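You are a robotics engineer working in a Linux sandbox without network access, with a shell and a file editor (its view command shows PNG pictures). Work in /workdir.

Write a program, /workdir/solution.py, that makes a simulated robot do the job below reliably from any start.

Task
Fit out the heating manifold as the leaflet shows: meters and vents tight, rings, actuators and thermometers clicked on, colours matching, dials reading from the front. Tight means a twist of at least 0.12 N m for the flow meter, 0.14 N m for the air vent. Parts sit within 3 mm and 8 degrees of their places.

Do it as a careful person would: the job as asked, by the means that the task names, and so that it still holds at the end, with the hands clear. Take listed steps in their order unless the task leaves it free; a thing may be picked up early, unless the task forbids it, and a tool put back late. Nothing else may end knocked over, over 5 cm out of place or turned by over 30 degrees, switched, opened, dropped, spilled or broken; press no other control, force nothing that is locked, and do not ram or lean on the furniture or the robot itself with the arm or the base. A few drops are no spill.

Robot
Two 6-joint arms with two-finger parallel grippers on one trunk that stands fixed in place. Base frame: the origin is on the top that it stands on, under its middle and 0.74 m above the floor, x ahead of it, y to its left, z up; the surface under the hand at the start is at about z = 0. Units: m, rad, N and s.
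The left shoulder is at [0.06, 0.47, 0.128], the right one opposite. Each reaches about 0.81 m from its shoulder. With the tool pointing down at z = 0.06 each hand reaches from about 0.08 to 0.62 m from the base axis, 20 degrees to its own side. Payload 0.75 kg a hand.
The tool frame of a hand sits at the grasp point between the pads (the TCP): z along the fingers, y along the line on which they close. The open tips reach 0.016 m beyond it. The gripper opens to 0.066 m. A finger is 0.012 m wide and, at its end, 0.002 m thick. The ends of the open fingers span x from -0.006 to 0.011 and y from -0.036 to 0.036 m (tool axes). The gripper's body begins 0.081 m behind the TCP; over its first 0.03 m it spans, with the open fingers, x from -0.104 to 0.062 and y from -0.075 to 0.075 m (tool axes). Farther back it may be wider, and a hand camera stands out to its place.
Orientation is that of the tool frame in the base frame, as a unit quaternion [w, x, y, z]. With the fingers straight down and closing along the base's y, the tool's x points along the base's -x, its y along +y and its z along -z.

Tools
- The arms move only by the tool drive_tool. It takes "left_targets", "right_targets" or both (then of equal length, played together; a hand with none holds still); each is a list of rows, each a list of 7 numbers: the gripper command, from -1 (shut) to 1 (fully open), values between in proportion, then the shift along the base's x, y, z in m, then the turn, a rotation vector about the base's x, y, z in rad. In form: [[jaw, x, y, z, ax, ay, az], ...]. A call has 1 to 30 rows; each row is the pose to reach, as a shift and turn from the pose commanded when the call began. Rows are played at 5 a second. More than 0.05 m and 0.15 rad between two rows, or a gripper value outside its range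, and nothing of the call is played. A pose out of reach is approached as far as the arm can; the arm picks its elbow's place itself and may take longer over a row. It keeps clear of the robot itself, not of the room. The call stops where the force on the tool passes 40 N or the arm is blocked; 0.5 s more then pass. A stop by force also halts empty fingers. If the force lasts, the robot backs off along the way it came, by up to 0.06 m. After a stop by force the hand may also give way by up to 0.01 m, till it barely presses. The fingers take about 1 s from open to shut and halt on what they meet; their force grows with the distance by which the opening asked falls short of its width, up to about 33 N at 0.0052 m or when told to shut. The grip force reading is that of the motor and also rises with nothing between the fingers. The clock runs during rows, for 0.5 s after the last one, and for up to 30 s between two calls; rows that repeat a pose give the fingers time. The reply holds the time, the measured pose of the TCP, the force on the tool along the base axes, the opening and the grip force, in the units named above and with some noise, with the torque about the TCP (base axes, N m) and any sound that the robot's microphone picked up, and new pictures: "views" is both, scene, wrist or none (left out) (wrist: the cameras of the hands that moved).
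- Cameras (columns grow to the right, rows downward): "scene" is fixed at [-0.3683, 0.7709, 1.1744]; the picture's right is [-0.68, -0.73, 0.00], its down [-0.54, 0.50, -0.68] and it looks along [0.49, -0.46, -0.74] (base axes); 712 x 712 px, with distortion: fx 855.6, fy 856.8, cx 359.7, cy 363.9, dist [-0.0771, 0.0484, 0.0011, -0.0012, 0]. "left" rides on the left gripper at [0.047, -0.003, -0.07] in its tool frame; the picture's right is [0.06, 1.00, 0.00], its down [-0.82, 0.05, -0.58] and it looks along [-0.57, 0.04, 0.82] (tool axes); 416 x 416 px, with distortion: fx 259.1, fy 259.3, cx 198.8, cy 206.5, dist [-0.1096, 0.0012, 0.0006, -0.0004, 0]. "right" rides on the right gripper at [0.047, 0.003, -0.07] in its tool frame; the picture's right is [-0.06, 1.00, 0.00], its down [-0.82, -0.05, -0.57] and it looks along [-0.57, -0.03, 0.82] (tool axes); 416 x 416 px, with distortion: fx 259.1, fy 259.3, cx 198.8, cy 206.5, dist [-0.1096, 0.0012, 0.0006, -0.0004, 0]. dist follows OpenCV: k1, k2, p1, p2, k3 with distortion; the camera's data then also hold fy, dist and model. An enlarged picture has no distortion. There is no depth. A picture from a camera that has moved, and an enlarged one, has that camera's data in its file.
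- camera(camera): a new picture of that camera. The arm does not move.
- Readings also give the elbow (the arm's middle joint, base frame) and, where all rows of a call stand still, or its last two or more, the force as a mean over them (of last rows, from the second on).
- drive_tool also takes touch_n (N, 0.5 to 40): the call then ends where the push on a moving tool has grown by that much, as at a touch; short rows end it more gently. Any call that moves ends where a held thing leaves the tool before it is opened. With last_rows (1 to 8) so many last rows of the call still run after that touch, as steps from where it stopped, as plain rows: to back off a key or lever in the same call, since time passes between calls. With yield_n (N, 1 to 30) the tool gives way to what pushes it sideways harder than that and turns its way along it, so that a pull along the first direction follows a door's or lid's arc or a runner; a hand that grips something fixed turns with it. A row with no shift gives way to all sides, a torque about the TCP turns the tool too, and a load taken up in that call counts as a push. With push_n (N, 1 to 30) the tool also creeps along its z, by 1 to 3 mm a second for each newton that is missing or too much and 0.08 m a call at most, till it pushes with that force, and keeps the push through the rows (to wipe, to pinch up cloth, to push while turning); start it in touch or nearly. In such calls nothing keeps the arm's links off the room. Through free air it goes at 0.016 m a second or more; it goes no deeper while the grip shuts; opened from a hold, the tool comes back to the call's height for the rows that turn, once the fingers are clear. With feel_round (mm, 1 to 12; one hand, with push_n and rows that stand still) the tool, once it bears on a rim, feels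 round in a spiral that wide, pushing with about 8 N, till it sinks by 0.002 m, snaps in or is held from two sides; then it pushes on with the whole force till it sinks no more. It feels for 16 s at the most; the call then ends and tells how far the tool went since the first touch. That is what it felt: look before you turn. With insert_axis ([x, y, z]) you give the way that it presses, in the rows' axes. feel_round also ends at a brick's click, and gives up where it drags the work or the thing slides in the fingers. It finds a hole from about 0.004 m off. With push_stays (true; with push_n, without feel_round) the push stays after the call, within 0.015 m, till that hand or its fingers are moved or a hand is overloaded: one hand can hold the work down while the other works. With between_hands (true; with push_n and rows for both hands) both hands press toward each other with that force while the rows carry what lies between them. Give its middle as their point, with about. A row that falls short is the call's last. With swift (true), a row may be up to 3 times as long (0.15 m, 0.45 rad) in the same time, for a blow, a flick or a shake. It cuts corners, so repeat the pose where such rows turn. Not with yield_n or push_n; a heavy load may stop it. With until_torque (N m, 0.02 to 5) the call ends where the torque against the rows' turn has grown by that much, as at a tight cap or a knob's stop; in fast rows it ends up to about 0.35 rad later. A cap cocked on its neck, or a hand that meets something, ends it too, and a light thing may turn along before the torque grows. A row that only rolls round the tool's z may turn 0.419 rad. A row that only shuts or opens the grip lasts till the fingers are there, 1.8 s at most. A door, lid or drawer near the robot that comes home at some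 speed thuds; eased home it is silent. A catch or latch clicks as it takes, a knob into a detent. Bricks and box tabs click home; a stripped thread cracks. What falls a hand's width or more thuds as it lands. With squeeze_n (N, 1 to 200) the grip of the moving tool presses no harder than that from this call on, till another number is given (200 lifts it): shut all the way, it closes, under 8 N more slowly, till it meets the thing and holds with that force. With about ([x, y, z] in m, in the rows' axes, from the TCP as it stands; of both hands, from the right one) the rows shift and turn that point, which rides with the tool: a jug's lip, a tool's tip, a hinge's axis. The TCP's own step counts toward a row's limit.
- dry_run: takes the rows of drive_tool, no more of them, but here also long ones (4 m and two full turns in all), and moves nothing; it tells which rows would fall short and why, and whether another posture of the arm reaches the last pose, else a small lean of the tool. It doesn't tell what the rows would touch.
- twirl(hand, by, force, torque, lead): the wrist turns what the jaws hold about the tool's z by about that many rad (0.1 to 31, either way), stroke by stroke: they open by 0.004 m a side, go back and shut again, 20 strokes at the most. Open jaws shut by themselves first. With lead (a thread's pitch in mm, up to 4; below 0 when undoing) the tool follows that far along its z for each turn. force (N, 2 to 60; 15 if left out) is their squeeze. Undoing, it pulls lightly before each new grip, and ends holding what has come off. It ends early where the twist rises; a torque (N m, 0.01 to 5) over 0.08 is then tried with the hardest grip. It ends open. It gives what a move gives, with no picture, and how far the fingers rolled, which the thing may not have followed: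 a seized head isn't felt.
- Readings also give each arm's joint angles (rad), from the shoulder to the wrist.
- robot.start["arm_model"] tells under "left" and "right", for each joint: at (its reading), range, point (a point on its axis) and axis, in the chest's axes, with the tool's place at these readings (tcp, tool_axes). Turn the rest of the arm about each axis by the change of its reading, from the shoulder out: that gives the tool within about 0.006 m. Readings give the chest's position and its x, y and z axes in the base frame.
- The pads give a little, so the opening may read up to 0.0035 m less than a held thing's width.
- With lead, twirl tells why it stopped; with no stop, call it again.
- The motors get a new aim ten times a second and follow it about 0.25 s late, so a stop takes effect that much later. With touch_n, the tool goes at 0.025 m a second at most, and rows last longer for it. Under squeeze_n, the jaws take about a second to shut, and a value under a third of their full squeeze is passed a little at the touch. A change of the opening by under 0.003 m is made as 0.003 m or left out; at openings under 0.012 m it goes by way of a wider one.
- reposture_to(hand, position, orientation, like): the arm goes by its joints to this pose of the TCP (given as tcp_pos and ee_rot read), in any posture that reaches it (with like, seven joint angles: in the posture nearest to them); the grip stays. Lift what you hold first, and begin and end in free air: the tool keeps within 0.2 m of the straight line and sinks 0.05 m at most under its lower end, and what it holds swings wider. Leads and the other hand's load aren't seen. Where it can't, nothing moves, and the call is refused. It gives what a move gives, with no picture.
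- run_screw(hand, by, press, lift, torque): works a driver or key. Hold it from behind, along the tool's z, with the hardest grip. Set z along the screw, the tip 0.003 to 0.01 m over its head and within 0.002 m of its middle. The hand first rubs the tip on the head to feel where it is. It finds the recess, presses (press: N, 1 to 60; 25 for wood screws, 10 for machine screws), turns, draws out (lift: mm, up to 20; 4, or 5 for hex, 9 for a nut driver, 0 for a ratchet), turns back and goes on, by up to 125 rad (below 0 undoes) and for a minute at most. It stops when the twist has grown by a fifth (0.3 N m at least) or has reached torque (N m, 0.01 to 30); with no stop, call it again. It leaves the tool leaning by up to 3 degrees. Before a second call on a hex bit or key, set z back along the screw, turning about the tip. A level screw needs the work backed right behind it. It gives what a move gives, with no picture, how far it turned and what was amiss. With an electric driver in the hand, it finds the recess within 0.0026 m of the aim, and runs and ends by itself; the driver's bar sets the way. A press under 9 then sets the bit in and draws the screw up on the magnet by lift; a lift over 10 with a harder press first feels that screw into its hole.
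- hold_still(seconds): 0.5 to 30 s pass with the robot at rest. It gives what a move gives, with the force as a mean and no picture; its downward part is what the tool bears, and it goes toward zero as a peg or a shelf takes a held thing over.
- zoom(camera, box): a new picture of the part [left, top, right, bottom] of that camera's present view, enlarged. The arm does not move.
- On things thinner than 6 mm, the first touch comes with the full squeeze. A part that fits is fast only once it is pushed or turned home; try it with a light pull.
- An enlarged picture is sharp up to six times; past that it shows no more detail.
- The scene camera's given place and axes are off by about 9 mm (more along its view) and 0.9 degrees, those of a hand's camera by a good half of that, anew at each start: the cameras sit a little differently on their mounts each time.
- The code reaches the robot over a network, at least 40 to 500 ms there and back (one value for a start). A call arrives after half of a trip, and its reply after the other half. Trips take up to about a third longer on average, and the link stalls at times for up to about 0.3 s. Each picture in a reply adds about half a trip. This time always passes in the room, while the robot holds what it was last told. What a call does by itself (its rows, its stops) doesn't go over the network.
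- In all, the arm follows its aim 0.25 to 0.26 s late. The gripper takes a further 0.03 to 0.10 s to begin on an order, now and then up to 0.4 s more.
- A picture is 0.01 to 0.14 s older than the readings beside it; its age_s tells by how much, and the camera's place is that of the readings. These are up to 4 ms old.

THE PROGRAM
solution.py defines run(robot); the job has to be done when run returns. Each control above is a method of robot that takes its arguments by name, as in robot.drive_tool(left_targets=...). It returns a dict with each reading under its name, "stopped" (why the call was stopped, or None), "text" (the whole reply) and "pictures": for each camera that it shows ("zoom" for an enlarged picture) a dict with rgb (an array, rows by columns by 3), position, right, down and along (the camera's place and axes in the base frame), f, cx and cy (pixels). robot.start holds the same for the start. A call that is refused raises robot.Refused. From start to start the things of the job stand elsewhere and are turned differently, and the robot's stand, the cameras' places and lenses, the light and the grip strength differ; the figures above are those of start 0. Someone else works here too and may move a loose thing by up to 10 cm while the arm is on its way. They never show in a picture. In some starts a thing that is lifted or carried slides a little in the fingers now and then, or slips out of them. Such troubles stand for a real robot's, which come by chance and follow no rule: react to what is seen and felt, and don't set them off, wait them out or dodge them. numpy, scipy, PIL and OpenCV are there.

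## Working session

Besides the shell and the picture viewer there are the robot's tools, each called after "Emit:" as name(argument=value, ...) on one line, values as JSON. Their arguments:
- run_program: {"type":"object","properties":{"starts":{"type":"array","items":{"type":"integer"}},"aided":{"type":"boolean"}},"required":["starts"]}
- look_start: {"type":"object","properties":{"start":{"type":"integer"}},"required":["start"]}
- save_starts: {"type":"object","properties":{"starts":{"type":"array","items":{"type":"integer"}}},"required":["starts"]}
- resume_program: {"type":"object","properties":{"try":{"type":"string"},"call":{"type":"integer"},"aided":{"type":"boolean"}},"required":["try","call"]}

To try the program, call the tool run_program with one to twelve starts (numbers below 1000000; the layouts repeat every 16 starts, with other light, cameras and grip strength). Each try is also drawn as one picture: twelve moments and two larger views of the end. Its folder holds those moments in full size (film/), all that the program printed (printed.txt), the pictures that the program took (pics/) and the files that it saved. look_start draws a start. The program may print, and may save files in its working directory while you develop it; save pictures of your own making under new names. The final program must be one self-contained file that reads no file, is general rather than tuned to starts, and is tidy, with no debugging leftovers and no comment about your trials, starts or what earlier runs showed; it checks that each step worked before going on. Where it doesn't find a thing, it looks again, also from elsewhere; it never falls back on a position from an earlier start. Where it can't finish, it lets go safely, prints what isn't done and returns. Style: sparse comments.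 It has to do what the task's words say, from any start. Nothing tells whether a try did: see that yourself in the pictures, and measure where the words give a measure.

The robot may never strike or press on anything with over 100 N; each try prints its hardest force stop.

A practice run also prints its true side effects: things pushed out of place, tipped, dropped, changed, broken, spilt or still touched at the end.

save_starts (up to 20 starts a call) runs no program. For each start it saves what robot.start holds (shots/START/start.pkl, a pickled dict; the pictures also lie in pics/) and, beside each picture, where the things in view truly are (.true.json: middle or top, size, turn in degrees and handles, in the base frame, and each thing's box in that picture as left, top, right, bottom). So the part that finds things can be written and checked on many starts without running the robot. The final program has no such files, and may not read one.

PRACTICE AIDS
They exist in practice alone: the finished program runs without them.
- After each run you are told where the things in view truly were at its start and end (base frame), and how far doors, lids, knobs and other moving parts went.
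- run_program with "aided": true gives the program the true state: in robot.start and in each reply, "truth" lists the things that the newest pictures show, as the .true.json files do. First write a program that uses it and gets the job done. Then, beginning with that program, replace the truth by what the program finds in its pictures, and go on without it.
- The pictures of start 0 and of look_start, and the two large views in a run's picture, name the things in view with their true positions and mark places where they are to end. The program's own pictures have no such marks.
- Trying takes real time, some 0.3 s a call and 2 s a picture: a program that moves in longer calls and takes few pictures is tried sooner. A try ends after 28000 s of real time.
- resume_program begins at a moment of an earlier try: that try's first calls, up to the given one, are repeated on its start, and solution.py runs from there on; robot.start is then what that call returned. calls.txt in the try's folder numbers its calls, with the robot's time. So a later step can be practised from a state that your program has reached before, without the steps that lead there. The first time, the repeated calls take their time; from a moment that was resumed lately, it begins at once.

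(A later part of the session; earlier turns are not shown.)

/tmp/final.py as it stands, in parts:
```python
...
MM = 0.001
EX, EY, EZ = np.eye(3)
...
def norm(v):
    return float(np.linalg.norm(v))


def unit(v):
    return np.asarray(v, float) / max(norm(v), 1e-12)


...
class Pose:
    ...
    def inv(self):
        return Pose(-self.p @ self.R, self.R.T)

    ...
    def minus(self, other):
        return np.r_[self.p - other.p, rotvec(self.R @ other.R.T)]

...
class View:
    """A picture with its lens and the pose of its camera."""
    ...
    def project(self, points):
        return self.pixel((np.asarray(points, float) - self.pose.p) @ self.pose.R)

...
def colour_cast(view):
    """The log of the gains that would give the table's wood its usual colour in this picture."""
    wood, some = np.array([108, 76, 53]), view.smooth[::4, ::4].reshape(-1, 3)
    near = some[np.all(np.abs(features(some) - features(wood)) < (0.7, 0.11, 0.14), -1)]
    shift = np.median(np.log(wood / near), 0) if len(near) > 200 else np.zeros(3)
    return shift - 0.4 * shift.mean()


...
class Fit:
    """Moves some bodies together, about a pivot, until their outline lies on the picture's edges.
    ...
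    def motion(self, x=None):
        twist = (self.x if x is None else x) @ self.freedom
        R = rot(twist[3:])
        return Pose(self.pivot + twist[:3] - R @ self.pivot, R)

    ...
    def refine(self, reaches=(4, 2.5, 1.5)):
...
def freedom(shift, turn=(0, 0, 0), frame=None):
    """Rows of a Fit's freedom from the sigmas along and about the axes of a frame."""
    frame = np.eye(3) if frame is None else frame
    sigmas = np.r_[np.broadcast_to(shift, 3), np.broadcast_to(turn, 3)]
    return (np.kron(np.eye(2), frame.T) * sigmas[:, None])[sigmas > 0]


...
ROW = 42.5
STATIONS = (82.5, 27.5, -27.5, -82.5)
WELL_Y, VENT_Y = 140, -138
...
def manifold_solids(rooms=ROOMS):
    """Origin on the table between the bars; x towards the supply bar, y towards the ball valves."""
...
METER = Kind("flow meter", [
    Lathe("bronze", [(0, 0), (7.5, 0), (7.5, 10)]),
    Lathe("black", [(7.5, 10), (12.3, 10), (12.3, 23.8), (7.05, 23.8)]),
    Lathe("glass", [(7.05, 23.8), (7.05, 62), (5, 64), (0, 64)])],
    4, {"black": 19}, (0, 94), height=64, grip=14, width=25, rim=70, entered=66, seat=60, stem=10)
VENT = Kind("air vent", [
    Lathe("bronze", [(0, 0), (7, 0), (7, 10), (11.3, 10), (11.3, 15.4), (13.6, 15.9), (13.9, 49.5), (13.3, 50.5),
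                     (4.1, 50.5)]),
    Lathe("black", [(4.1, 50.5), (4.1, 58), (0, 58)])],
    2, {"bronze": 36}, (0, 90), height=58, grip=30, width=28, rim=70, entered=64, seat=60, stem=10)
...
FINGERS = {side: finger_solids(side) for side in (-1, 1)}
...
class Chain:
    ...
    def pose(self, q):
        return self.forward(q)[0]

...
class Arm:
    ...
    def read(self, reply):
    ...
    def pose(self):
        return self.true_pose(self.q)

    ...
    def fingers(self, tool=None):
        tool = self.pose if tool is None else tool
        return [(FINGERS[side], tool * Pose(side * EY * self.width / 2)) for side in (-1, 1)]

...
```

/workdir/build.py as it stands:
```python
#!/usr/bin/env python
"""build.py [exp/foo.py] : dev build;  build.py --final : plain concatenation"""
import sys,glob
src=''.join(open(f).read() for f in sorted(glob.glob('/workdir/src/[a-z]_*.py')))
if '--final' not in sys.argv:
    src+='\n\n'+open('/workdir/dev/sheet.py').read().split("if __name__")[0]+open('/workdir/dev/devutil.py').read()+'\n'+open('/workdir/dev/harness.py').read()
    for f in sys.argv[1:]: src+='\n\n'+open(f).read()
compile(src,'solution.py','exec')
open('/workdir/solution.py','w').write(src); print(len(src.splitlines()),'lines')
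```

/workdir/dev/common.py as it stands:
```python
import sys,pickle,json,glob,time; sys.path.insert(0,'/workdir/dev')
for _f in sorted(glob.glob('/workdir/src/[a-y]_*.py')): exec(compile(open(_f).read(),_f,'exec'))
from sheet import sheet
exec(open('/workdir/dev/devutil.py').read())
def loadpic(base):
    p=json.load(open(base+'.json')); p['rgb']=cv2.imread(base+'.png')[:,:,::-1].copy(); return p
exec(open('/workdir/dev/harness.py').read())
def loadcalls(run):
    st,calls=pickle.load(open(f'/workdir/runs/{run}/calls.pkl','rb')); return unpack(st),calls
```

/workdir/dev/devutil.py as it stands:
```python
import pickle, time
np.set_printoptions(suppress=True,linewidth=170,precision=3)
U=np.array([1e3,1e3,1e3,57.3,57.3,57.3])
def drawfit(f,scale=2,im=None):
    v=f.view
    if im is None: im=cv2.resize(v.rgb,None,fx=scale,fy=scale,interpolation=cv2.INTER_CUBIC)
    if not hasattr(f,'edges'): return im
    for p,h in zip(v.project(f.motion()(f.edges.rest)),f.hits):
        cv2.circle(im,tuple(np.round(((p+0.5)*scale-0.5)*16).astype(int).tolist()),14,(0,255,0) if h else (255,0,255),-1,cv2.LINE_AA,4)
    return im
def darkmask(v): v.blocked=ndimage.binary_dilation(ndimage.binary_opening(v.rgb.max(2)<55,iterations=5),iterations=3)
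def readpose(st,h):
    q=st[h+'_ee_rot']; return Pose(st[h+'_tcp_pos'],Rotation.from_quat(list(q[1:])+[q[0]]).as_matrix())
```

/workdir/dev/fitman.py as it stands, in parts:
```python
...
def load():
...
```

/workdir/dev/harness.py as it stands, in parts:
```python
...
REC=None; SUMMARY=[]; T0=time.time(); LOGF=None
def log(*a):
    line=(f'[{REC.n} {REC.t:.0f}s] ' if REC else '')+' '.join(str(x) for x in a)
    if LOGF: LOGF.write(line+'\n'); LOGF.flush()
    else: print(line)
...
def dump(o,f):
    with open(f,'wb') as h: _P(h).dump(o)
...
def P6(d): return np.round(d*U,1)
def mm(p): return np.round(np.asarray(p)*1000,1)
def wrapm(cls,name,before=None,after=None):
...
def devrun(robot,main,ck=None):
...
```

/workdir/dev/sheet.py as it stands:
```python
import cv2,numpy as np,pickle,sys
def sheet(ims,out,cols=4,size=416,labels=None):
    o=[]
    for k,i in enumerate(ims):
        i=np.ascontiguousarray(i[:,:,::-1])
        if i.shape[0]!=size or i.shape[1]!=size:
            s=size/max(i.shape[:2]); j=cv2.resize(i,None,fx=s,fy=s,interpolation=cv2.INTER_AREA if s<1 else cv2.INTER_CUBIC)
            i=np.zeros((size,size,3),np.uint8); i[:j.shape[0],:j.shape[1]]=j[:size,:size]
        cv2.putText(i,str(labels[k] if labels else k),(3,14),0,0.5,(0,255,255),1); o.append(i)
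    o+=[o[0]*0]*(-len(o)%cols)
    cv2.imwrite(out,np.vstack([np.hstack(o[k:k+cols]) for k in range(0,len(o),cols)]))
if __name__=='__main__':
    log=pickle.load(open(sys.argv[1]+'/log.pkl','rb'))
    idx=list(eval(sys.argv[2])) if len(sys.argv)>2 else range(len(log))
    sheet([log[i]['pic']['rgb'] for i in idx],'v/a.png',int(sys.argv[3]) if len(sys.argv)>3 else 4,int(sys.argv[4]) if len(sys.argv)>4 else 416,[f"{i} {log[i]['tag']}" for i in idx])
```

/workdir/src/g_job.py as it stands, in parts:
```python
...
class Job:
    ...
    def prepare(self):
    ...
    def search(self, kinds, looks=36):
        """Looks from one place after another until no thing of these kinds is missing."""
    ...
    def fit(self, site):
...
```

View /workdir/v/a.png

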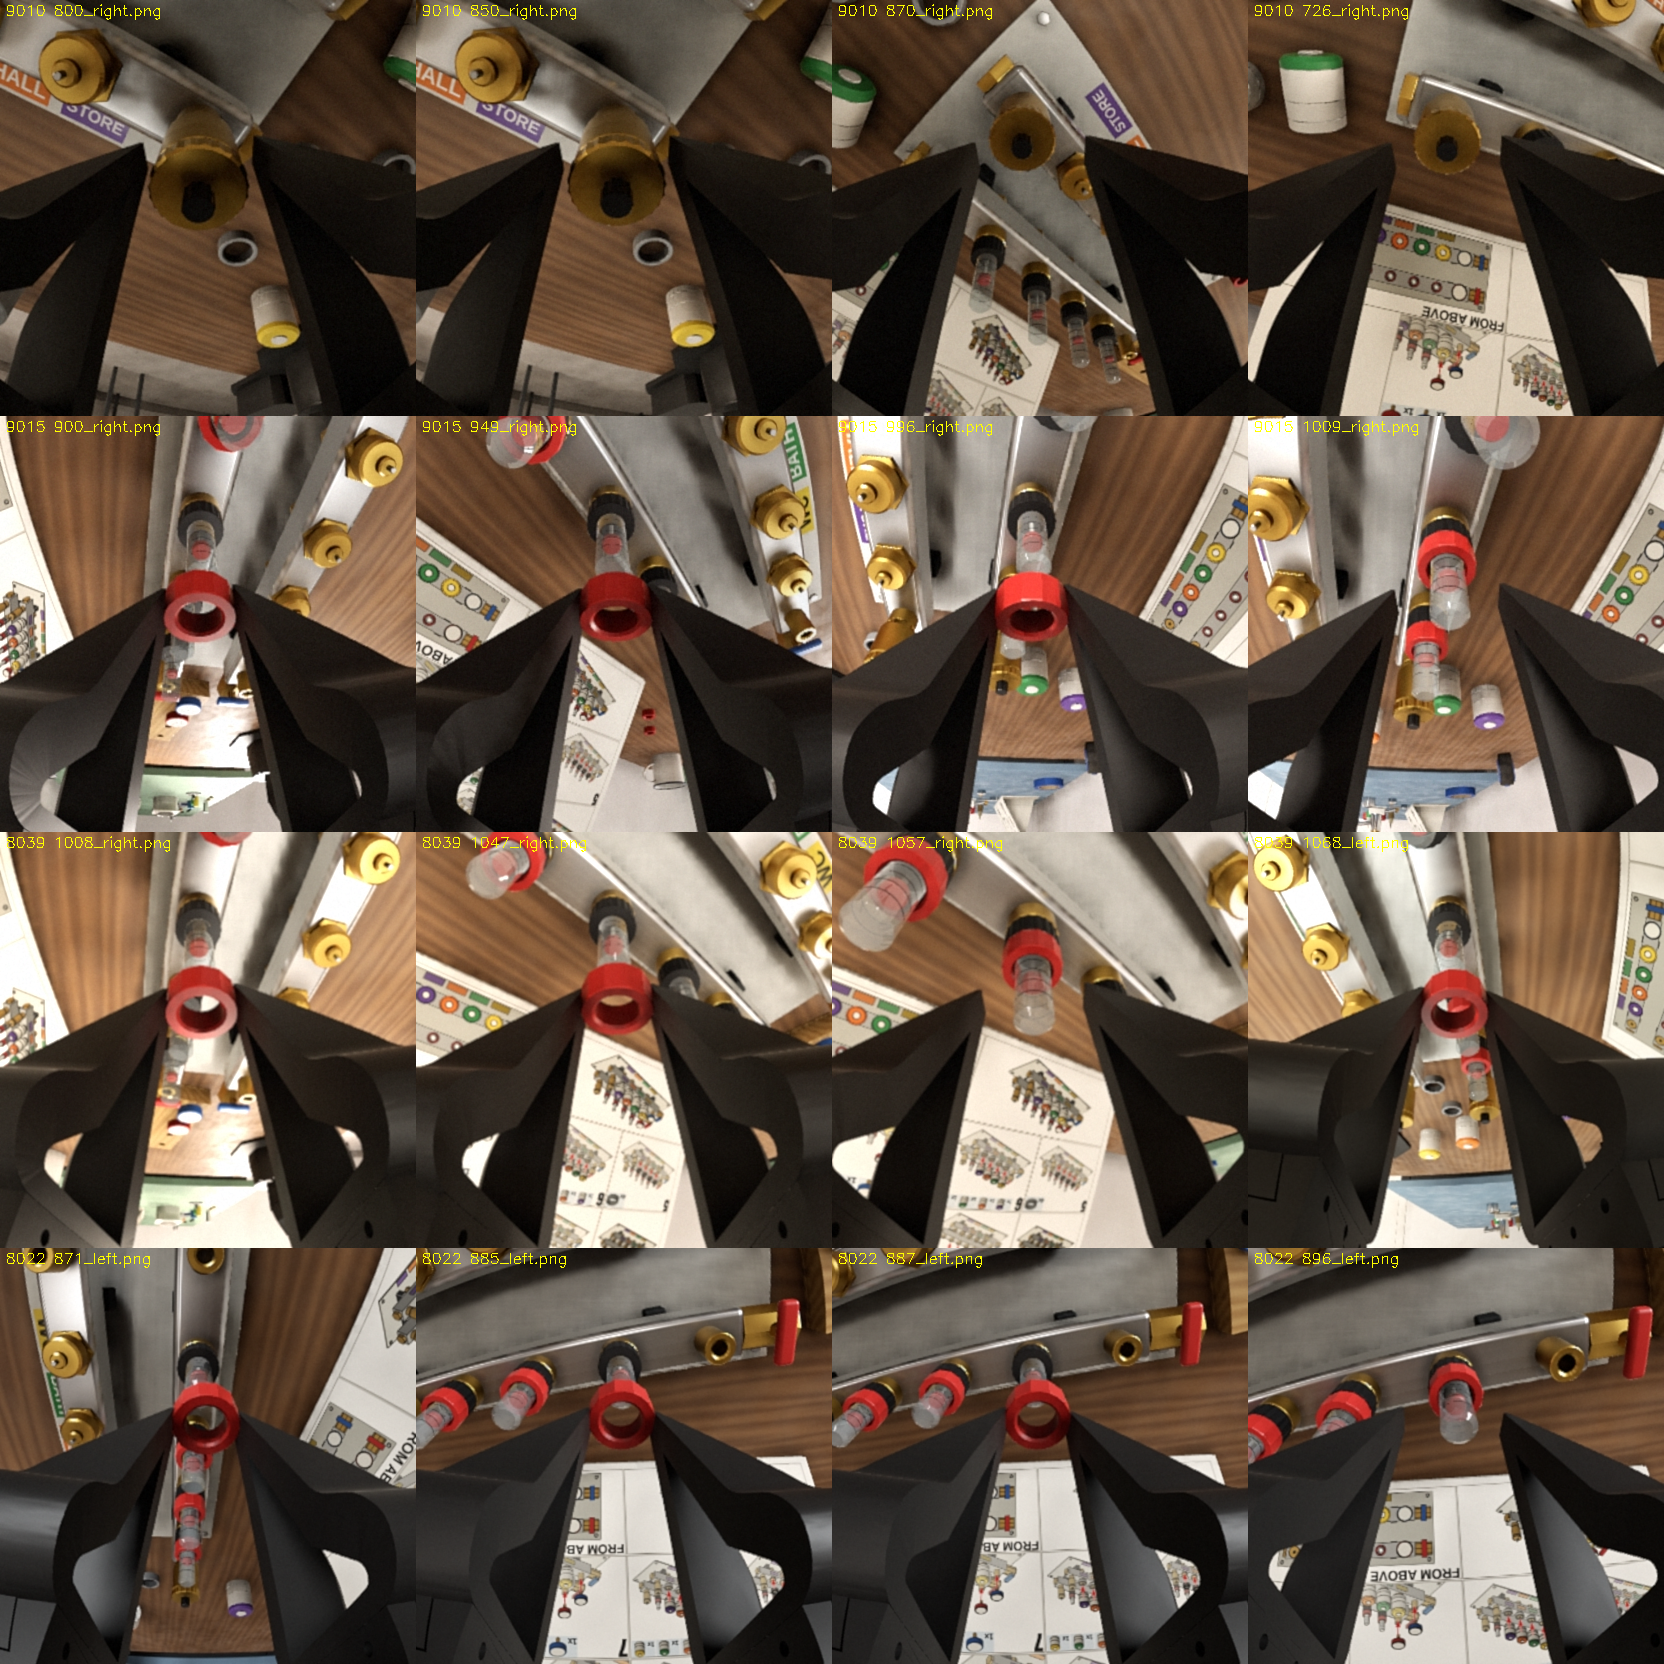

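```bash
cd /workdir && cat > dev/t_v9010.py <<'EOF'
exec(open('/workdir/dev/common.py').read())
# height of a vent over its bar from one picture: fit camera to the manifold, then the vent's height
for n,x in ((726,ROW),(870,-ROW),(778,-ROW)):
    v=View(loadpic(f'/workdir/runs/063_start9010/pics/{n}_right')); darkmask(v); v.blocked[:]=False; v.casts=[colour_cast(v)]
    man=Pose([0.3125,0.015,0]); S=manifold_solids()
    tool=v.pose*Pose([0.047,0.003,-0.07],np.array([[-0.06,1,0],[-0.82,-0.05,-0.57],[-0.57,-0.03,0.82]]).T).inv()
    hand=[(FINGERS[s],tool*Pose(s*EY*0.0185)) for s in (-1,1)]
    vent=man*Pose([x*MM,VENT_Y*MM,0.062])
    B=[(S,man),(VENT.solids,vent)]+[(METER.solids,man*Pose([ROW*MM,y*MM,0.06])) for y in STATIONS]
    for sh,tn in ((0.008,0.07),(0.003,0.03)):
        f=Fit(v,B+hand,range(len(B)),v.pose.p,freedom(sh,tn),3).search((12,8,5),6000).refine(); v.pose=f.motion().inv()*v.pose
    f=Fit(v,B+hand,[0],v.pose.p,freedom(0.002,0.02),3).refine(); v.pose=f.motion().inv()*v.pose
    g=Fit(v,B+hand,[1],vent.p,freedom([0.0005,0.0005,0.004]),2.5).search((4,),400).refine()
    print(n,'manifold',f.count,round(f.share,2),'vent',g.count,round(g.share,2),'origin z',mm((g.motion()*vent).p[2]))
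EOF
python dev/t_v9010.py
cat > exp/collars.py <<'EOF'
def main(job):
    job.prepare()
    def after(r,job,a,pose,tol):
        T=REC.truth; T=T.get('things') if isinstance(T,dict) else T
        log('   aligned',mm((a.pose*a.hold).p),'wanted',mm(pose.p),'local',mm(a.local))
    wrapm(Job,'align',None,after)
    for site in job.world.sites[:14]:
        job.fit(site)
def run(robot): devrun(robot,main)
EOF
python build.py exp/collars.py
```

```text
726 manifold 158 0.82 vent 103 0.75 origin z 60.9
870 manifold 423 0.88 vent 118 0.9 origin z 60.1
778 manifold 274 0.81 vent 96 0.85 origin z 63.4
2408 lines
```

Emit:
run_program(starts=[9015,9008], aided=true)

```text
start 9015: the program ran to its end; ended at 1464 s after 1142 calls; force stops 0; side effects: none; picture: runs/064_start9015/film.png
truly, at the start (base frame, m): lock collar middle [0.141, 0.104, 0.006], turned 6.0 degrees; lock collar middle [0.557, 0.39, 0.006], turned 94.0 degrees; lock collar middle [0.52, 0.313, 0.006], turned 45.0 degrees; lock collar middle [0.182, -0.088, 0.006], turned 168.0 degrees; flow meter middle [0.399, 0.386, 0.05], turned -101.0 degrees; valve adapter ring middle [0.204, -0.288, 0.006], turned -122.0 degrees; yellow actuator middle [0.223, -0.454, 0.026], turned -86.0 degrees; flow meter middle [0.389, 0.334, 0.05], turned -101.0 degrees; valve adapter ring middle [0.099, -0.321, 0.006], turned -64.0 degrees; green actuator middle [0.402, -0.285, 0.026], turned -79.0 degrees; flow meter middle [0.379, 0.282, 0.05], turned -101.0 degrees; valve adapter ring middle [0.278, -0.268, 0.006], turned -76.0 degrees; orange actuator middle [0.307, -0.411, 0.026], turned -79.0 degrees; flow meter middle [0.369, 0.23, 0.05], turned -101.0 degrees; valve adapter ring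 middle [0.29, -0.348, 0.006], turned -89.0 degrees; purple actuator middle [0.473, -0.323, 0.026], turned -80.0 degrees
truly, at the end (base frame, m): lock collar middle [0.354, -0.062, 0.09], turned -136.0 degrees; lock collar middle [0.355, 0.047, 0.09], turned 5.0 degrees; lock collar middle [0.355, -0.008, 0.09], turned 49.0 degrees; lock collar middle [0.356, -0.118, 0.09], turned -162.0 degrees; flow meter middle [0.355, 0.048, 0.092], turned 168.0 degrees; valve adapter ring middle [0.27, -0.007, 0.068], turned -77.0 degrees; yellow actuator middle [0.223, -0.454, 0.026], turned -86.0 degrees; flow meter middle [0.355, -0.007, 0.092], turned -112.0 degrees; valve adapter ring middle [0.27, -0.117, 0.068], turned -64.0 degrees; green actuator middle [0.402, -0.285, 0.026], turned -79.0 degrees; flow meter middle [0.355, -0.062, 0.092], turned 83.0 degrees; valve adapter ring middle [0.27, 0.048, 0.068], turned -1.0 degrees; orange actuator middle [0.307, -0.411, 0.026], turned -79.0 degrees; flow meter middle [0.355, -0.117, 0.092], turned -101.0 degrees; valve adapter ring middle [0.27, -0.062, 0.068], turned -133.0 degrees; purple actuator middle [0.473, -0.323, 0.026], turned -80.0 degrees
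calls 1142 pics 193 sim 1464s real 1205s cpu 105s mishaps 4

start 9008: the program ran to its end; ended at 1181 s after 954 calls; force stops 0; side effects: none; picture: runs/064_start9008/film.png
truly, at the start (base frame, m): lock collar middle [0.21, 0.491, 0.006], turned 7.0 degrees; lock collar middle [0.506, 0.5, 0.006], turned 38.0 degrees; lock collar middle [0.073, 0.188, 0.006], turned 140.0 degrees; lock collar middle [0.163, 0.338, 0.006], turned -123.0 degrees; flow meter middle [0.337, 0.561, 0.05], turned -77.0 degrees; valve adapter ring middle [0.129, -0.108, 0.006], turned -89.0 degrees; yellow actuator middle [0.168, -0.322, 0.021], turned -29.0 degrees; flow meter middle [0.349, 0.509, 0.05], turned -77.0 degrees; valve adapter ring middle [0.177, -0.246, 0.006], turned -111.0 degrees; green actuator middle [0.405, -0.174, 0.026], turned -85.0 degrees; flow meter middle [0.36, 0.457, 0.05], turned -77.0 degrees; valve adapter ring middle [0.328, -0.179, 0.006], turned -124.0 degrees; orange actuator middle [0.446, -0.318, 0.026], turned -118.0 degrees; flow meter middle [0.372, 0.406, 0.05], turned -77.0 degrees; valve adapter ring middle [0.25, -0.255, 0.006], turned -63.0 degrees; purple actuator middle [0.47, -0.181, 0.026], turned -75.0 degrees
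truly, at the end (base frame, m): lock collar middle [0.354, 0.093, 0.09], turned -114.0 degrees; lock collar middle [0.355, 0.148, 0.09], turned -51.0 degrees; lock collar middle [0.354, -0.018, 0.09], turned -86.0 degrees; lock collar middle [0.356, 0.037, 0.09], turned 161.0 degrees; flow meter middle [0.355, 0.148, 0.092], turned 166.0 degrees; valve adapter ring middle [0.27, 0.147, 0.068], turned -164.0 degrees; yellow actuator middle [0.168, -0.322, 0.021], turned -29.0 degrees; flow meter middle [0.355, 0.093, 0.092], turned 87.0 degrees; valve adapter ring middle [0.27, -0.018, 0.068], turned -97.0 degrees; flow meter middle [0.355, 0.037, 0.092], turned -169.0 degrees; valve adapter ring middle [0.27, 0.092, 0.068], turned -64.0 degrees; orange actuator middle [0.446, -0.318, 0.026], turned -118.0 degrees; flow meter middle [0.355, -0.018, 0.092], turned 44.0 degrees; valve adapter ring middle [0.27, 0.037, 0.068], turned -63.0 degrees; purple actuator middle [0.47, -0.181, 0.026], turned -75.0 degrees; air vent middle [0.27, -0.073, 0.089], turned -48.0 degrees
calls 954 pics 172 sim 1181s real 985s cpu 91s mishaps 1
```

```bash
cd /workdir && cp old/final_063.py solution.py; sed -n '/===== lock collar for purple/,/===== adapter ring for yellow/p' runs/064_start9015/log.txt | grep -vE "permits|-- |bear 0|settle" | cut -c1-190 | head -120; grep PRINT runs/064_start9008/log.txt; sed -n '/def camera_model/,/def sight_fingers/p' src/d_arm.py
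```

```text
[816 1018s] ===== lock collar for purple real 838
[817 1018s] choose lock collar@[176.2 -87.2  -0.8] tilt 0 R [176.4 -86.9  20.1] yaw 60 tilt 11 q [ 1.26  0.23  2.02 -0.03  0.7   0.25] cost 1.4
[824 1028s]    shut 23.4
[828 1032s]    hold ['150/0.62', '164/0.67'] change [ 0.   0.5 -0.1 -0.   0.  -0. ] slant -11.6 w 23.4 TRUE[-5.6  3.1  1.3] tilt 0 z 0.148
[828 1032s]    insert [ 349.4 -116.9   84. ] R [ 349.8 -117.3  103.7] yaw 90 tilt 12 q [ 0.79  0.3   1.6   0.2   1.11 -0.86]
[831 1036s]    aligned [ 349.1 -117.3  126.5] wanted [ 349.4 -116.9  127. ] local [-0.1  0.1  0.1]
[833 1039s]    bear 3 miss [-0.2 -0.2 -3.2] F [0.5 0.6 2.8] origin z 111.8
[835 1042s]    bear 4 miss [ 0.1  0.2 -0.8] F [1.9 1.6 7.8] origin z 83.2
[840 1046s]    site True 83.8 77/0.89 TRUE[-4.7  3.   0.3] tilt 0 z 0.09
[840 1046s] done lock collar for purple
[840 1046s] ===== lock collar for orange real 863
[841 1046s] choose lock collar@[136.4 106.6  -0.7] tilt 0 R [136.4 106.8  20.2] yaw 90 tilt 11 q [ 1.4   0.77  1.08  0.08  1.1  -0.2 ] cost 1.4
[844 1051s]    sight False 29/1.00 cam change [ 0.1 -0.1  0.1  0.   0.   0. ] local [0. 0. 0.]
[851 1059s]    shut 23.7
[855 1064s]    hold ['127/0.53', '168/0.65'] change [ 2.3  0.7 -4.1  0.4  0.3 -0. ] slant -12.2 w 23.7 TRUE[-6.4  5.6 -2.7] tilt 0 z 0.147
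[855 1064s]    insert [349.6 -61.9  84. ] R [349.7 -59.1 102.3] yaw 105 tilt 12 q [ 0.86  0.47  1.34  0.23  1.23 -1.05]
[859 1069s]    aligned [348.9 -62.1 127.1] wanted [349.6 -61.9 127. ] local [-0.1  0.1  0.2]
[861 1072s]    bear 3 miss [-1.2  1.2  7.3] F [ 1.3  1.3 15.1] origin z 122.3
[866 1077s]    aligned [350.  -62.  126.1] wanted [349.6 -61.9 127. ] local [-0.1  0.1  0.2]
[868 1080s]    bear 3 miss [-0.4 -0.5  4. ] F [-1.1 -1.   8.5] origin z 119.0
[870 1083s]    bear 4 miss [-0.6 -1.2 32.9] F [-3.9 -8.6 35.3] origin z 116.9
[870 1083s] PRINT Trying again after: the lock collar stuck on its way
[870 1083s] MISHAP w 23.4 R [349.1 -60.4 135.3] yaw 105 tilt 14 q [ 0.85  0.41  1.32  0.24  1.26 -1.05]
[875 1091s]    hold ['99/0.35', '110/0.45'] change [0. 0. 0. 0. 0. 0.] slant -12.2 w 23.4 TRUE[-4.9  3.6 -1.3] tilt 15 z 0.144
[875 1091s]    insert [349.6 -61.9  84. ] R [351.6 -60.  102.3] yaw 60 tilt 12 q [ 0.91  0.41  1.43  0.08  1.1  -0.17]
[877 1094s]    aligned [349.6 -61.6 126.4] wanted [349.6 -61.9 127. ] local [ 0.2 -0.2  0.2]
[879 1096s]    bear 3 miss [-0.3 -0.4  2.1] F [1.3 0.5 9.3] origin z 117.1
[881 1100s]    bear 4 miss [-0.3 -0.5 29.5] F [-13.9 -18.8  28. ] origin z 113.4
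[881 1100s] PRINT Trying again after: the lock collar stuck on its way
[881 1100s] MISHAP w 23.4 R [351.3 -60.5 131.9] yaw 60 tilt 14 q [ 0.91  0.36  1.42  0.08  1.12 -0.17]
[886 1110s]    hold ['143/0.52', '175/0.65'] change [ 0.2 -0.5 -0.  -0.   0.   0. ] slant -12.2 w 23.4 TRUE[-5.7  3.3  1. ] tilt 6 z 0.147
[886 1110s]    insert [349.6 -61.9  84. ] R [350.8 -64.5 102.3] yaw 300 tilt 12 q [ 1.    0.61  1.1  -0.15  1.53  2.04]
[890 1115s]    aligned [350.5 -61.3 129.5] wanted [349.6 -61.9 127. ] local [0.2 0.4 0.3]
[892 1118s]    bear 3 miss [-0.1 -0.3 -2.4] F [2.5 2.3 4.3] origin z 112.6
[894 1120s]    bear 4 miss [-0.2  0.   0.7] F [ 4.2  8.5 11.4] origin z 84.7
[899 1125s]    site True 84.3 94/0.75 TRUE[-6.7  4.1  0. ] tilt 0 z 0.09
[899 1125s] done lock collar for orange
[899 1125s] ===== lock collar for green real 931
[899 1125s] choose lock collar@[518.1 312.8  -0.7] tilt 0 L [518.4 312.8  20.2] yaw 15 tilt 11 q [ 0.38  0.5   1.59 -0.14  0.9   0.65] cost 1.4
[903 1136s]    sight False 0/0.00 cam change [0. 0. 0. 0. 0. 0.] local [0. 0. 0.]
[906 1140s]    shut 23.8
[910 1148s]    hold ['107/0.50', '152/0.68'] change [ 2.1 -1.  -4.1 -0.7  1.  -0. ] slant -12.8 w 23.7 TRUE[-0.1 -0.  -4. ] tilt 1 z 0.148
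[910 1148s]    insert [349.8  -6.9  84. ] L [350.4  -9.   99.7] yaw 255 tilt 13 q [ 0.95  0.69  0.97  0.19  1.35 -0.98]
[912 1151s]    aligned [349.4  -7.  127. ] wanted [349.8  -6.9 127. ] local [-0.   0.1  0.2]
[914 1154s]    bear 3 miss [ 0.  -0.4 12.1] F [-5.8  9.1 10.6] origin z 127.1
[918 1159s]    aligned [350.2  -6.6 128. ] wanted [349.8  -6.9 127. ] local [-0.   0.1  0.2]
[920 1162s]    bear 3 miss [ 0.3  1.3 10.1] F [ 2.1 -0.9 18.1] origin z 125.1
[923 1166s]    aligned [351.8  -7.2 127.5] wanted [351.3  -6.9 127. ] local [-0.   0.1  0.2]
[925 1170s]    bear 3 miss [-0.1 -0.3 11.6] F [-4.6  6.1 10.6] origin z 126.6
[929 1174s]    aligned [348.6  -6.1 126.4] wanted [348.6  -6.  127. ] local [-0.   0.1  0.2]
[931 1178s]    bear 3 miss [-0.5  0.2 10.4] F [-5.6  7.3 12.6] origin z 125.4
[934 1182s]    aligned [350.   -8.2 127.5] wanted [350.3  -8.3 127. ] local [-0.   0.1  0.2]
[936 1184s]    bear 3 miss [ 0.5 -1.  11.8] F [-5.   7.5 11.3] origin z 126.7
[941 1190s]    aligned [350.6  -5.1 127. ] wanted [350.3  -5.5 127. ] local [-0.   0.1  0.2]
[943 1193s]    bear 3 miss [-0.2  0.5  9.6] F [-7.2  8.6  7.7] origin z 124.6
[947 1198s]    aligned [348.8  -8.1 127.3] wanted [348.6  -7.8 127. ] local [-0.   0.1  0.2]
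[949 1201s]    bear 3 miss [ 0.3 -0.4 11.8] F [-1.7  3.1 13.2] origin z 126.8
[951 1204s] PRINT Trying again after: the lock collar caught on the rim
[951 1204s] MISHAP w 23.7 L [349.8 -10.5 147.9] yaw 254 tilt 13 q [ 0.96  0.67  0.85  0.18  1.47 -0.96]
[957 1210s]    hold ['148/0.58', '168/0.69'] change [ 0.   0.3  0.3 -0.   0.  -0. ] slant -12.8 w 23.7 TRUE[-0.2  0.3 -3.9] tilt 2 z 0.14
[957 1210s]    insert [349.8  -6.9  84. ] L [351.5  -8.1 100. ] yaw 300 tilt 13 q [ 1.01  0.62  1.09  0.02  1.21 -0.11]
[958 1212s]    aligned [349.9  -6.6 127.7] wanted [349.8  -6.9 127. ] local [-0.1  0.1  0.3]
[960 1216s]    bear 3 miss [-0.7  1.   9.1] F [-1.8  2.1 13.2] origin z 124.1
[965 1221s]    aligned [349.4  -7.  126.4] wanted [349.8  -6.9 127. ] local [-0.1  0.1  0.3]
[967 1224s]    bear 3 miss [-0.4  0.1  8.5] F [-3.2  3.6 12.7] origin z 123.5
[971 1228s]    aligned [351.9  -7.5 127.3] wanted [351.3  -6.9 127. ] local [-0.1  0.1  0.3]
[973 1232s]    bear 3 miss [ 0.9 -1.  10.9] F [ 0.5 -1.3 13.1] origin z 125.8
[978 1238s]    aligned [348.5  -6.2 126.6] wanted [348.6  -6.  127. ] local [-0.1  0.1  0.3]
[980 1241s]    bear 3 miss [-0.   0.1  7.9] F [-2.6  5.  11.6] origin z 122.9
[984 1246s]    aligned [350.2  -9.1 127.6] wanted [350.3  -8.3 127. ] local [-0.1  0.1  0.3]
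[986 1249s]    bear 3 miss [-0.  -0.8 10.6] F [-2.   4.3 11.4] origin z 125.6
[992 1256s]    aligned [350.5  -5.6 128. ] wanted [350.3  -5.5 127. ] local [-0.1  0.1  0.3]
[994 1259s]    bear 3 miss [ 0.5 -1.1  9.9] F [-1.1  1.2 11.1] origin z 124.9
[1000 1266s]    aligned [347.4  -7.2 126.3] wanted [348.6  -7.8 127. ] local [-0.1  0.1  0.3]
[1002 1269s]    bear 3 miss [0.6 0.2 9.4] F [ 1.3 -1.3 14.8] origin z 124.4
[1004 1272s] PRINT Trying again after: the lock collar caught on the rim
[1004 1272s] MISHAP w 23.4 L [351.   -8.9 151.4] yaw 300 tilt 14 q [ 1.01  0.59  0.97  0.02  1.34 -0.11]
[1009 1278s]    hold ['99/0.42', '139/0.60'] change [-0.   0.2  0.7  0.1  6.4  0. ] slant -19.2 w 23.4 TRUE[ 0.5  2.  -3.1] tilt 7 z 0.139
[1009 1278s]    insert [349.8  -6.9  84. ] L [349.7  -6.3 100.7] yaw 0 tilt 19 q [ 1.12  0.66  1.04 -0.3   1.3   1.11]
[1011 1281s]    aligned [350.2  -6.9 128.3] wanted [349.8  -6.9 127. ] local [ 0. -0. -0.]
[1013 1284s]    bear 3 miss [-1.5 -0.  -3.5] F [ 1.3 -2.5  4. ] origin z 111.5
[1015 1287s]    bear 4 miss [-0.6  0.2  1.7] F [ 0.1 -1.5 10.2] origin z 85.7
[1020 1291s]    site True 85.0 98/0.96 TRUE[-0.8  1.4 -2.5] tilt 0 z 0.09
[1020 1291s] done lock collar for green
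[1020 1291s] ===== lock collar for yellow real 1060
[1020 1291s] choose lock collar@[555.8 390.9  -0.7] tilt 0 L [558.3 390.9  18.8] yaw 0 tilt 0 q [0.16 0.66 1.29 0.01 1.19 0.08] cost 1.2
[1022 1298s]    sight False 0/0.00 cam change [ 0.1  0.2 -0.2  0.   0.   0. ] local [0. 0. 0.]
[1025 1302s]    shut 23.7
[1029 1309s]    hold ['148/0.65', '156/0.70'] change [-0.  -0.5 -0.1  0.   0.   0. ] slant 0.1 w 23.7 TRUE[-1.3  3.2  0.2] tilt 1 z 0.155
[1029 1309s]    insert [350.1  48.1  84. ] L [350.5  46.1 102.7] yaw 270 tilt 0 q [ 0.96  0.61  1.09  0.    1.45 -0.68]
[1033 1314s]    aligned [351.4  48.  126.9] wanted [350.1  48.1 127. ] local [-0.   0.2  0.1]
[1035 1317s]    bear 3 miss [-0.4  0.7 -6.6] F [-1.4  2.4  0.9] origin z 108.4
[1037 1320s]    bear 4 miss [-0.3 -0.  -1.2] F [ 3.  -3.7 10.8] origin z 82.8
[1042 1324s]    site True 84.2 83/0.84 TRUE[-0.9  1.8 -1.5] tilt 0 z 0.09
[1042 1324s] done lock collar for yellow
[1042 1324s] ===== adapter ring for yellow real 1084
[850 1044s] PRINT Trying again after: the hand did not get to the adapter ring
    def camera_model(self, q):
        """The camera's pose and its derivative by the calibration; for q None, in the tool's frame."""
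        slope = np.zeros((6, 18))
        if q is None:
            slope[:, 6:12] = np.eye(6)
            return self.true_mount, slope
        tool = self.true_pose(q)
        camera = tool * self.true_mount
        slope[:, :6] = self.chain.jacobian(q + self.error[:6], self.base().inv()(camera.p))
        slope[:, 6:12] = np.kron(np.eye(2), tool.R)
        slope[:, 12:] = np.eye(6)
        slope[:3, 15:] = np.cross(np.eye(3), camera.p - self.chain.shoulder).T
        return camera, slope

    def calibrate(self, q, camera, covariance):
        self.sightings.append((q, camera, np.linalg.inv(covariance)))
        if len(self.sightings) > 50:
            del self.sightings[20]
        for _ in range(4 if len(self.sightings) < 12 else 1):
            normal = np.diag(CALIBRATION ** -2)
            pull = -normal @ self.error
            for q, seen, information in self.sightings:
                expected, slope = self.camera_model(q)
                miss = seen.minus(expected)
                weight = information / (1 + (miss @ information @ miss / 40 if len(self.sightings) > 8 else 0))
                normal = normal + slope.T @ weight @ slope
                pull = pull + slope.T @ weight @ miss
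            self.error_covariance = np.linalg.inv(normal)
            self.error = self.error + self.error_covariance @ pull

    def fingers(self, tool=None):
        tool = self.pose if tool is None else tool
        return [(FINGERS[side], tool * Pose(side * EY * self.width / 2)) for side in (-1, 1)]

    def look(self):
        """A picture, taken again if the hand had not come to rest."""
        for _ in range(3):
            reply = self.robot.camera(camera=self.name)
            self.sounds += str(reply.get("heard") or "")
            view = View(reply["pictures"][self.name])
            before, self.reading = self.reading, view.given * self.mount.inv()
            if norm(self.reading.minus(before) / READING_NOISE) < 2.5:
                break
        view.q = self.q = self.chain.inverse(self.reading)[0]
        if len(self.casts) < 12:
            self.casts.append(colour_cast(view))
        view.pose, view.casts = self.camera_model(view.q)[0], self.casts
        return view

    def sight(self, view, bodies, chosen, on_hand=False, focus=None):
        """Fits bodies of known place and learns from it; what error is left at the focus is allowed for locally."""
        q, self.local = None if on_hand else view.q, np.zeros(3)
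        view.pose, slope = self.camera_model(q)
        noise = np.diag(READING_NOISE ** 2) * (0.2 if on_hand else 1)
        prior = slope @ self.error_covariance @ slope.T + 9 * noise
        fit = Fit(view, bodies, chosen, view.pose.p, np.linalg.cholesky(prior).T)
        spread = np.sqrt(np.trace(prior[:3, :3])) / 0.15 + np.sqrt(np.trace(prior[3:, 3:]))
        if spread > 0.03:
            fit.search((12, 8, 4) if spread > 0.06 else (5,), 9000 if spread > 0.06 else 600)
        fit.refine((4, 3, 2, 1.5) if spread > 0.03 else (3, 1.5, 1.5))
        seen = fit.motion().inv() * view.pose
        good = fit.count > (40 if on_hand else 90) and fit.share > 0.5
        if good:
            information = np.linalg.inv(fit.covariance) - 0.999 * np.eye(6)
            unbiased = np.linalg.solve(information, np.linalg.solve(fit.covariance, fit.x))
            covariance = fit.freedom.T @ np.linalg.inv(information) @ fit.freedom
            self.calibrate(q, fit.motion(unbiased).inv() * view.pose, 3 * covariance + noise)
            if focus is not None:
                self.local = np.clip(0.7 * (focus - (self.camera_model(q)[0] * seen.inv())(focus)), -0.002, 0.002)
        view.pose = self.camera_model(view.q)[0]
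        return good

    def sight_fingers(self, views):
```

```bash
cd /workdir && cat > dev/t_hold.py <<'EOF'
exec(open('/workdir/dev/common.py').read())
import os
def fits(w,view,arm):
    thing,tool=arm.held,arm.pose; thing.pose=tool*arm.hold
    bodies,pivot=[thing.body]+w.bodies([thing])+arm.fingers(),tool(EZ*0.01)
    snug=Fit(view,bodies,[0],pivot,freedom([0.0015,0.0015,0.0002],0,thing.pose.R),2.5).refine()
    slid=Fit(view,bodies,[0],pivot,freedom([0.004,0.001,0.004],[0.02,0.12,0],tool.R),2.5); slid.search((7,4),800).refine()
    return thing,tool,snug,slid
if __name__=='__main__':
    ims=[[],[]]
    for run,n in (('064_start9015',855),('064_start9015',910),('064_start9015',828),('064_start9015',1029)):
        w,v,a=load(f'/workdir/runs/{run}/v/{n}h.pkl'); th,tool,*F=fits(w,v,a)
        for k,f in enumerate(F):
            print(n,f.count,round(f.share,2),P6((tool.inv()*f.motion()*th.pose).minus(a.hold)))
            im=drawfit(f,4); c=(v.project(th.middle)*4).astype(int); ims[k].append(np.pad(im,((200,200),(200,200),(0,0)))[c[1]:c[1]+400,c[0]:c[0]+400])
    cv2.imwrite('/workdir/v/a.png',np.vstack([np.hstack(r) for r in ims])[...,::-1])
EOF
python dev/t_hold.py
cat > dev/t_hold2.py <<'EOF'
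__name__='x'; exec(open('/workdir/dev/t_hold.py').read())
rows=[]
for f in sorted(sum([glob.glob(f'/workdir/runs/{r}_*/v/*h.pkl') for r in ('047','048','060','064')],[])):
    try: w,v,a=load(f)
    except Exception as e: continue
    th,tool,snug,slid=fits(w,v,a)
    d=(tool.inv()*slid.motion()*th.pose).minus(tool.inv()*snug.motion()*th.pose)
    ray=tool.R.T@unit(th.middle-v.pose.p); dm=tool.R.T@(slid.motion()(th.middle)-snug.motion()(th.middle))
    rows.append((f,th.kind.name.split()[-1],snug.count,snug.share,slid.count,slid.share,dm@ray*1000,np.degrees(norm(d[3:])),P6((tool.inv()*snug.motion()*th.pose).minus(a.hold))[:3],P6((tool.inv()*slid.motion()*th.pose).minus(a.hold))))
pickle.dump(rows,open('/workdir/dev/holds.pkl','wb'))
for k in sorted({r[1] for r in rows}):
    R=[r for r in rows if r[1]==k]; x=np.array([r[6] for r in R]); q=np.array([r[4]/max(r[2],1) for r in R])
    print(k,len(R),'along sight pct 5,25,50,75,95',np.percentile(x,[5,25,50,75,95]).round(1),'ratio',np.percentile(q,[5,50,90,97,100]).round(2),'snug share',np.median([r[3] for r in R]).round(2))
for r in rows:
    if r[4]>1.25*r[2]: print(r[0][14:],r[1],r[2],r[4],'%.2f along %.1f turn %.1f'%(r[5],r[6],r[7]),r[8],r[9])
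EOF
timeout 560 python dev/t_hold2.py
```

```text
855 127 0.53 [ 0.2  0.5 -0.1 -0.   0.  -0. ]
855 168 0.65 [ 2.3  0.7 -4.1  0.4  0.3  0. ]
910 107 0.5 [-0.  -0.7 -0.1  0.  -0.   0. ]
910 152 0.68 [ 2.1 -1.  -4.1 -0.7  1.   0. ]
828 150 0.62 [ 0.   0.5 -0.1 -0.   0.  -0. ]
828 164 0.67 [ 0.6  0.3 -1.6  1.3 -1.  -0. ]
1029 148 0.65 [-0.  -0.5 -0.1  0.   0.   0. ]
1029 156 0.7 [ 0.  -0.5 -0.6 -0.1 -1.4  0. ]
actuator 121 along sight pct 5,25,50,75,95 [-0.6 -0.4 -0.2 -0.   0.4] ratio [0.97 1.01 1.06 1.11 2.57] snug share 0.91
collar 134 along sight pct 5,25,50,75,95 [-4.1 -1.2 -0.7 -0.1  0.8] ratio [0.94 1.03 1.22 1.39 1.53] snug share 0.66
meter 125 along sight pct 5,25,50,75,95 [-1.8 -1.3 -0.8 -0.2  0.3] ratio [0.98 1.04 1.19 1.3  1.35] snug share 0.83
ring 121 along sight pct 5,25,50,75,95 [-0.6 -0.1  0.2  0.4  0.8] ratio [0.94 0.99 1.06 1.13 1.72] snug share 0.76
thermometer 50 along sight pct 5,25,50,75,95 [-0.6 -0.4 -0.2 -0.1  0.1] ratio [0.99 1.03 1.07 1.11 1.13] snug share 0.88
vent 98 along sight pct 5,25,50,75,95 [-0.8 -0.2  0.   0.4  1.9] ratio [0.96 1.03 1.22 1.35 1.66] snug share 0.76
047_start1297/v/331h.pkl meter 147 192 0.88 along -0.6 turn 0.5 [ 0.2 -0.1 -0.8] [ 0.8  0.  -1.4 -0.2  0.5  0. ]
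047_start1299/v/182h.pkl meter 128 167 0.79 along -0.6 turn 0.5 [-0.4 -0.2 -0.6] [-0.1  0.1 -1.1 -0.5 -0.1 -0. ]
047_start1299/v/836h.pkl collar 150 188 0.71 along -2.7 turn 0.3 [ 0.4  0.3 -0.1] [ 1.3  0.  -2.7 -0.3  0.1  0. ]
047_start1301/v/931h.pkl collar 122 169 0.67 along -2.1 turn 1.7 [-0.1 -0.3 -0.1] [ 0.7 -0.  -2.   0.  -1.7 -0. ]
047_start1305/v/909h.pkl collar 137 183 0.66 along -4.1 turn 2.2 [ 0.3  0.3 -0.2] [ 2.3  0.  -4.  -1.4  1.7 -0. ]
047_start1307/v/619h.pkl vent 127 160 0.82 along -0.0 turn 1.7 [-0.2 -0.3  0.1] [ 0.2  1.2  0.2 -1.6  0.5 -0. ]
047_start1307/v/890h.pkl collar 134 181 0.70 along -1.0 turn 1.9 [ 0.8  0.4 -0.3] [ 1.3  0.3 -1.   0.3 -1.9  0. ]
047_start1308/v/980h.pkl collar 132 174 0.63 along -2.3 turn 0.6 [-0.5  0.2 -0.2] [ 0.4  0.  -2.3  0.3 -0.5  0. ]
047_start1311/v/543h.pkl vent 114 188 0.88 along 0.4 turn 2.5 [-0.3 -0.8  0.1] [-0.4  1.5  0.4 -2.4  0.3  0. ]
047_start1315/v/207h.pkl meter 128 173 0.83 along -1.3 turn 0.6 [ 0.  -0.1 -0.3] [ 0.4  0.1 -1.4 -0.2 -0.5 -0. ]
047_start1315/v/681h.pkl vent 82 136 0.77 along 0.2 turn 3.5 [ 0.2 -0.6 -0.1] [-0.   2.6 -0.  -3.5 -0.2  0. ]
047_start2005/v/1166h.pkl actuator 115 295 0.95 along 4.1 turn 0.6 [1.2 0.9 0.2] [ 0.3  0.5  4.2 -0.1  0.6 -0. ]
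048_start1297/v/905h.pkl ring 142 178 0.59 along -0.3 turn 1.9 [-0.2  0.1 -0.1] [-0.1  0.  -0.3  0.5 -1.8  0. ]
048_start1312/v/511h.pkl vent 83 106 0.58 along -1.7 turn 0.2 [ 0.   0.4 -0.1] [ 1.1  0.7 -1.4 -0.2 -0.1 -0. ]
048_start1314/v/1063h.pkl actuator 112 174 0.41 along 4.4 turn 4.4 [ 0.1  0.1 -0. ] [2.6 0.5 3.6 0.5 4.3 0. ]
048_start1314/v/428h.pkl meter 163 210 0.90 along -0.8 turn 0.6 [-0.6  0.1 -0.3] [ 0.   0.1 -1.1 -0.1  0.6 -0. ]
048_start1314/v/562h.pkl vent 134 180 0.85 along 0.2 turn 2.3 [1.2 0.6 0. ] [ 1.  -1.4  0.1  2.3 -0.1  0. ]
048_start1314/v/892h.pkl collar 152 196 0.67 along -1.7 turn 0.5 [-0.7  0.1 -0.2] [-0.   0.1 -1.8 -0.4 -0.3  0. ]
048_start1316/v/335h.pkl meter 132 172 0.97 along -1.4 turn 1.7 [-0.2 -0.1 -0.1] [ 0.   0.5 -1.3 -1.4 -0.8  0. ]
048_start1319/v/626h.pkl vent 144 185 0.85 along 0.3 turn 1.4 [-0.1 -0.1  0.1] [-0.1 -1.1  0.4  1.3  0.4  0. ]
048_start1320/v/599h.pkl vent 148 209 0.90 along 1.9 turn 0.4 [1.3 0.3 0.4] [ 0.4 -0.1  2.   0.3  0.3  0. ]
048_start1320/v/730h.pkl vent 119 152 0.78 along -1.1 turn 1.3 [ 0.1  0.2 -0.1] [ 1.5  0.8 -0.7 -0.8  1.   0. ]
048_start1320/v/881h.pkl collar 129 184 0.70 along -2.4 turn 2.0 [ 0.2 -0.3 -0. ] [ 1.3 -0.1 -2.2 -2.   0.3 -0. ]
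048_start1323/v/818h.pkl collar 126 193 0.70 along -3.6 turn 0.7 [-0.9  0.1  0. ] [ 0.6  0.5 -3.2 -0.1 -0.7 -0. ]
048_start1324/v/1290h.pkl actuator 144 290 0.93 along 2.6 turn 0.4 [0.5 0.2 0.4] [-0.2  0.4  2.9 -0.3  0.2  0. ]
048_start1324/v/132h.pkl meter 125 165 0.78 along 3.6 turn 0.5 [0.9 0.2 0.1] [-0.8  0.1  3.4 -0.1 -0.5 -0. ]
048_start1325/v/994h.pkl ring 123 211 0.73 along 2.3 turn 11.3 [-0.2  0.9  0.1] [ -2.2  -0.2   2.    4.2 -10.5   0. ]
060_start8039/v/472h.pkl meter 133 170 0.89 along -1.6 turn 0.5 [-0.6 -0.1 -0.1] [-0.  -0.  -1.6 -0.4 -0.3 -0. ]
064_start9008/v/532h.pkl vent 80 104 0.61 along 2.1 turn 1.3 [0.4 0.2 0.1] [-2.1 -0.2  1.4  0.3 -1.3 -0. ]
064_start9015/v/1009h.pkl collar 99 139 0.60 along 0.5 turn 6.4 [-0.7  0.7  0.3] [-0.   0.2  0.7  0.1  6.4  0. ]
064_start9015/v/335h.pkl meter 101 128 0.88 along -0.3 turn 1.5 [ 0.2 -0.2 -0.3] [ 1.1 -0.2 -0.7  0.1  1.5  0. ]
064_start9015/v/855h.pkl collar 127 168 0.65 along -4.6 turn 0.5 [ 0.2  0.5 -0.1] [ 2.3  0.7 -4.1  0.4  0.3  0. ]
064_start9015/v/910h.pkl collar 107 152 0.68 along -4.6 turn 1.2 [-0.  -0.7 -0.1] [ 2.1 -1.  -4.1 -0.7  1.   0. ]
```

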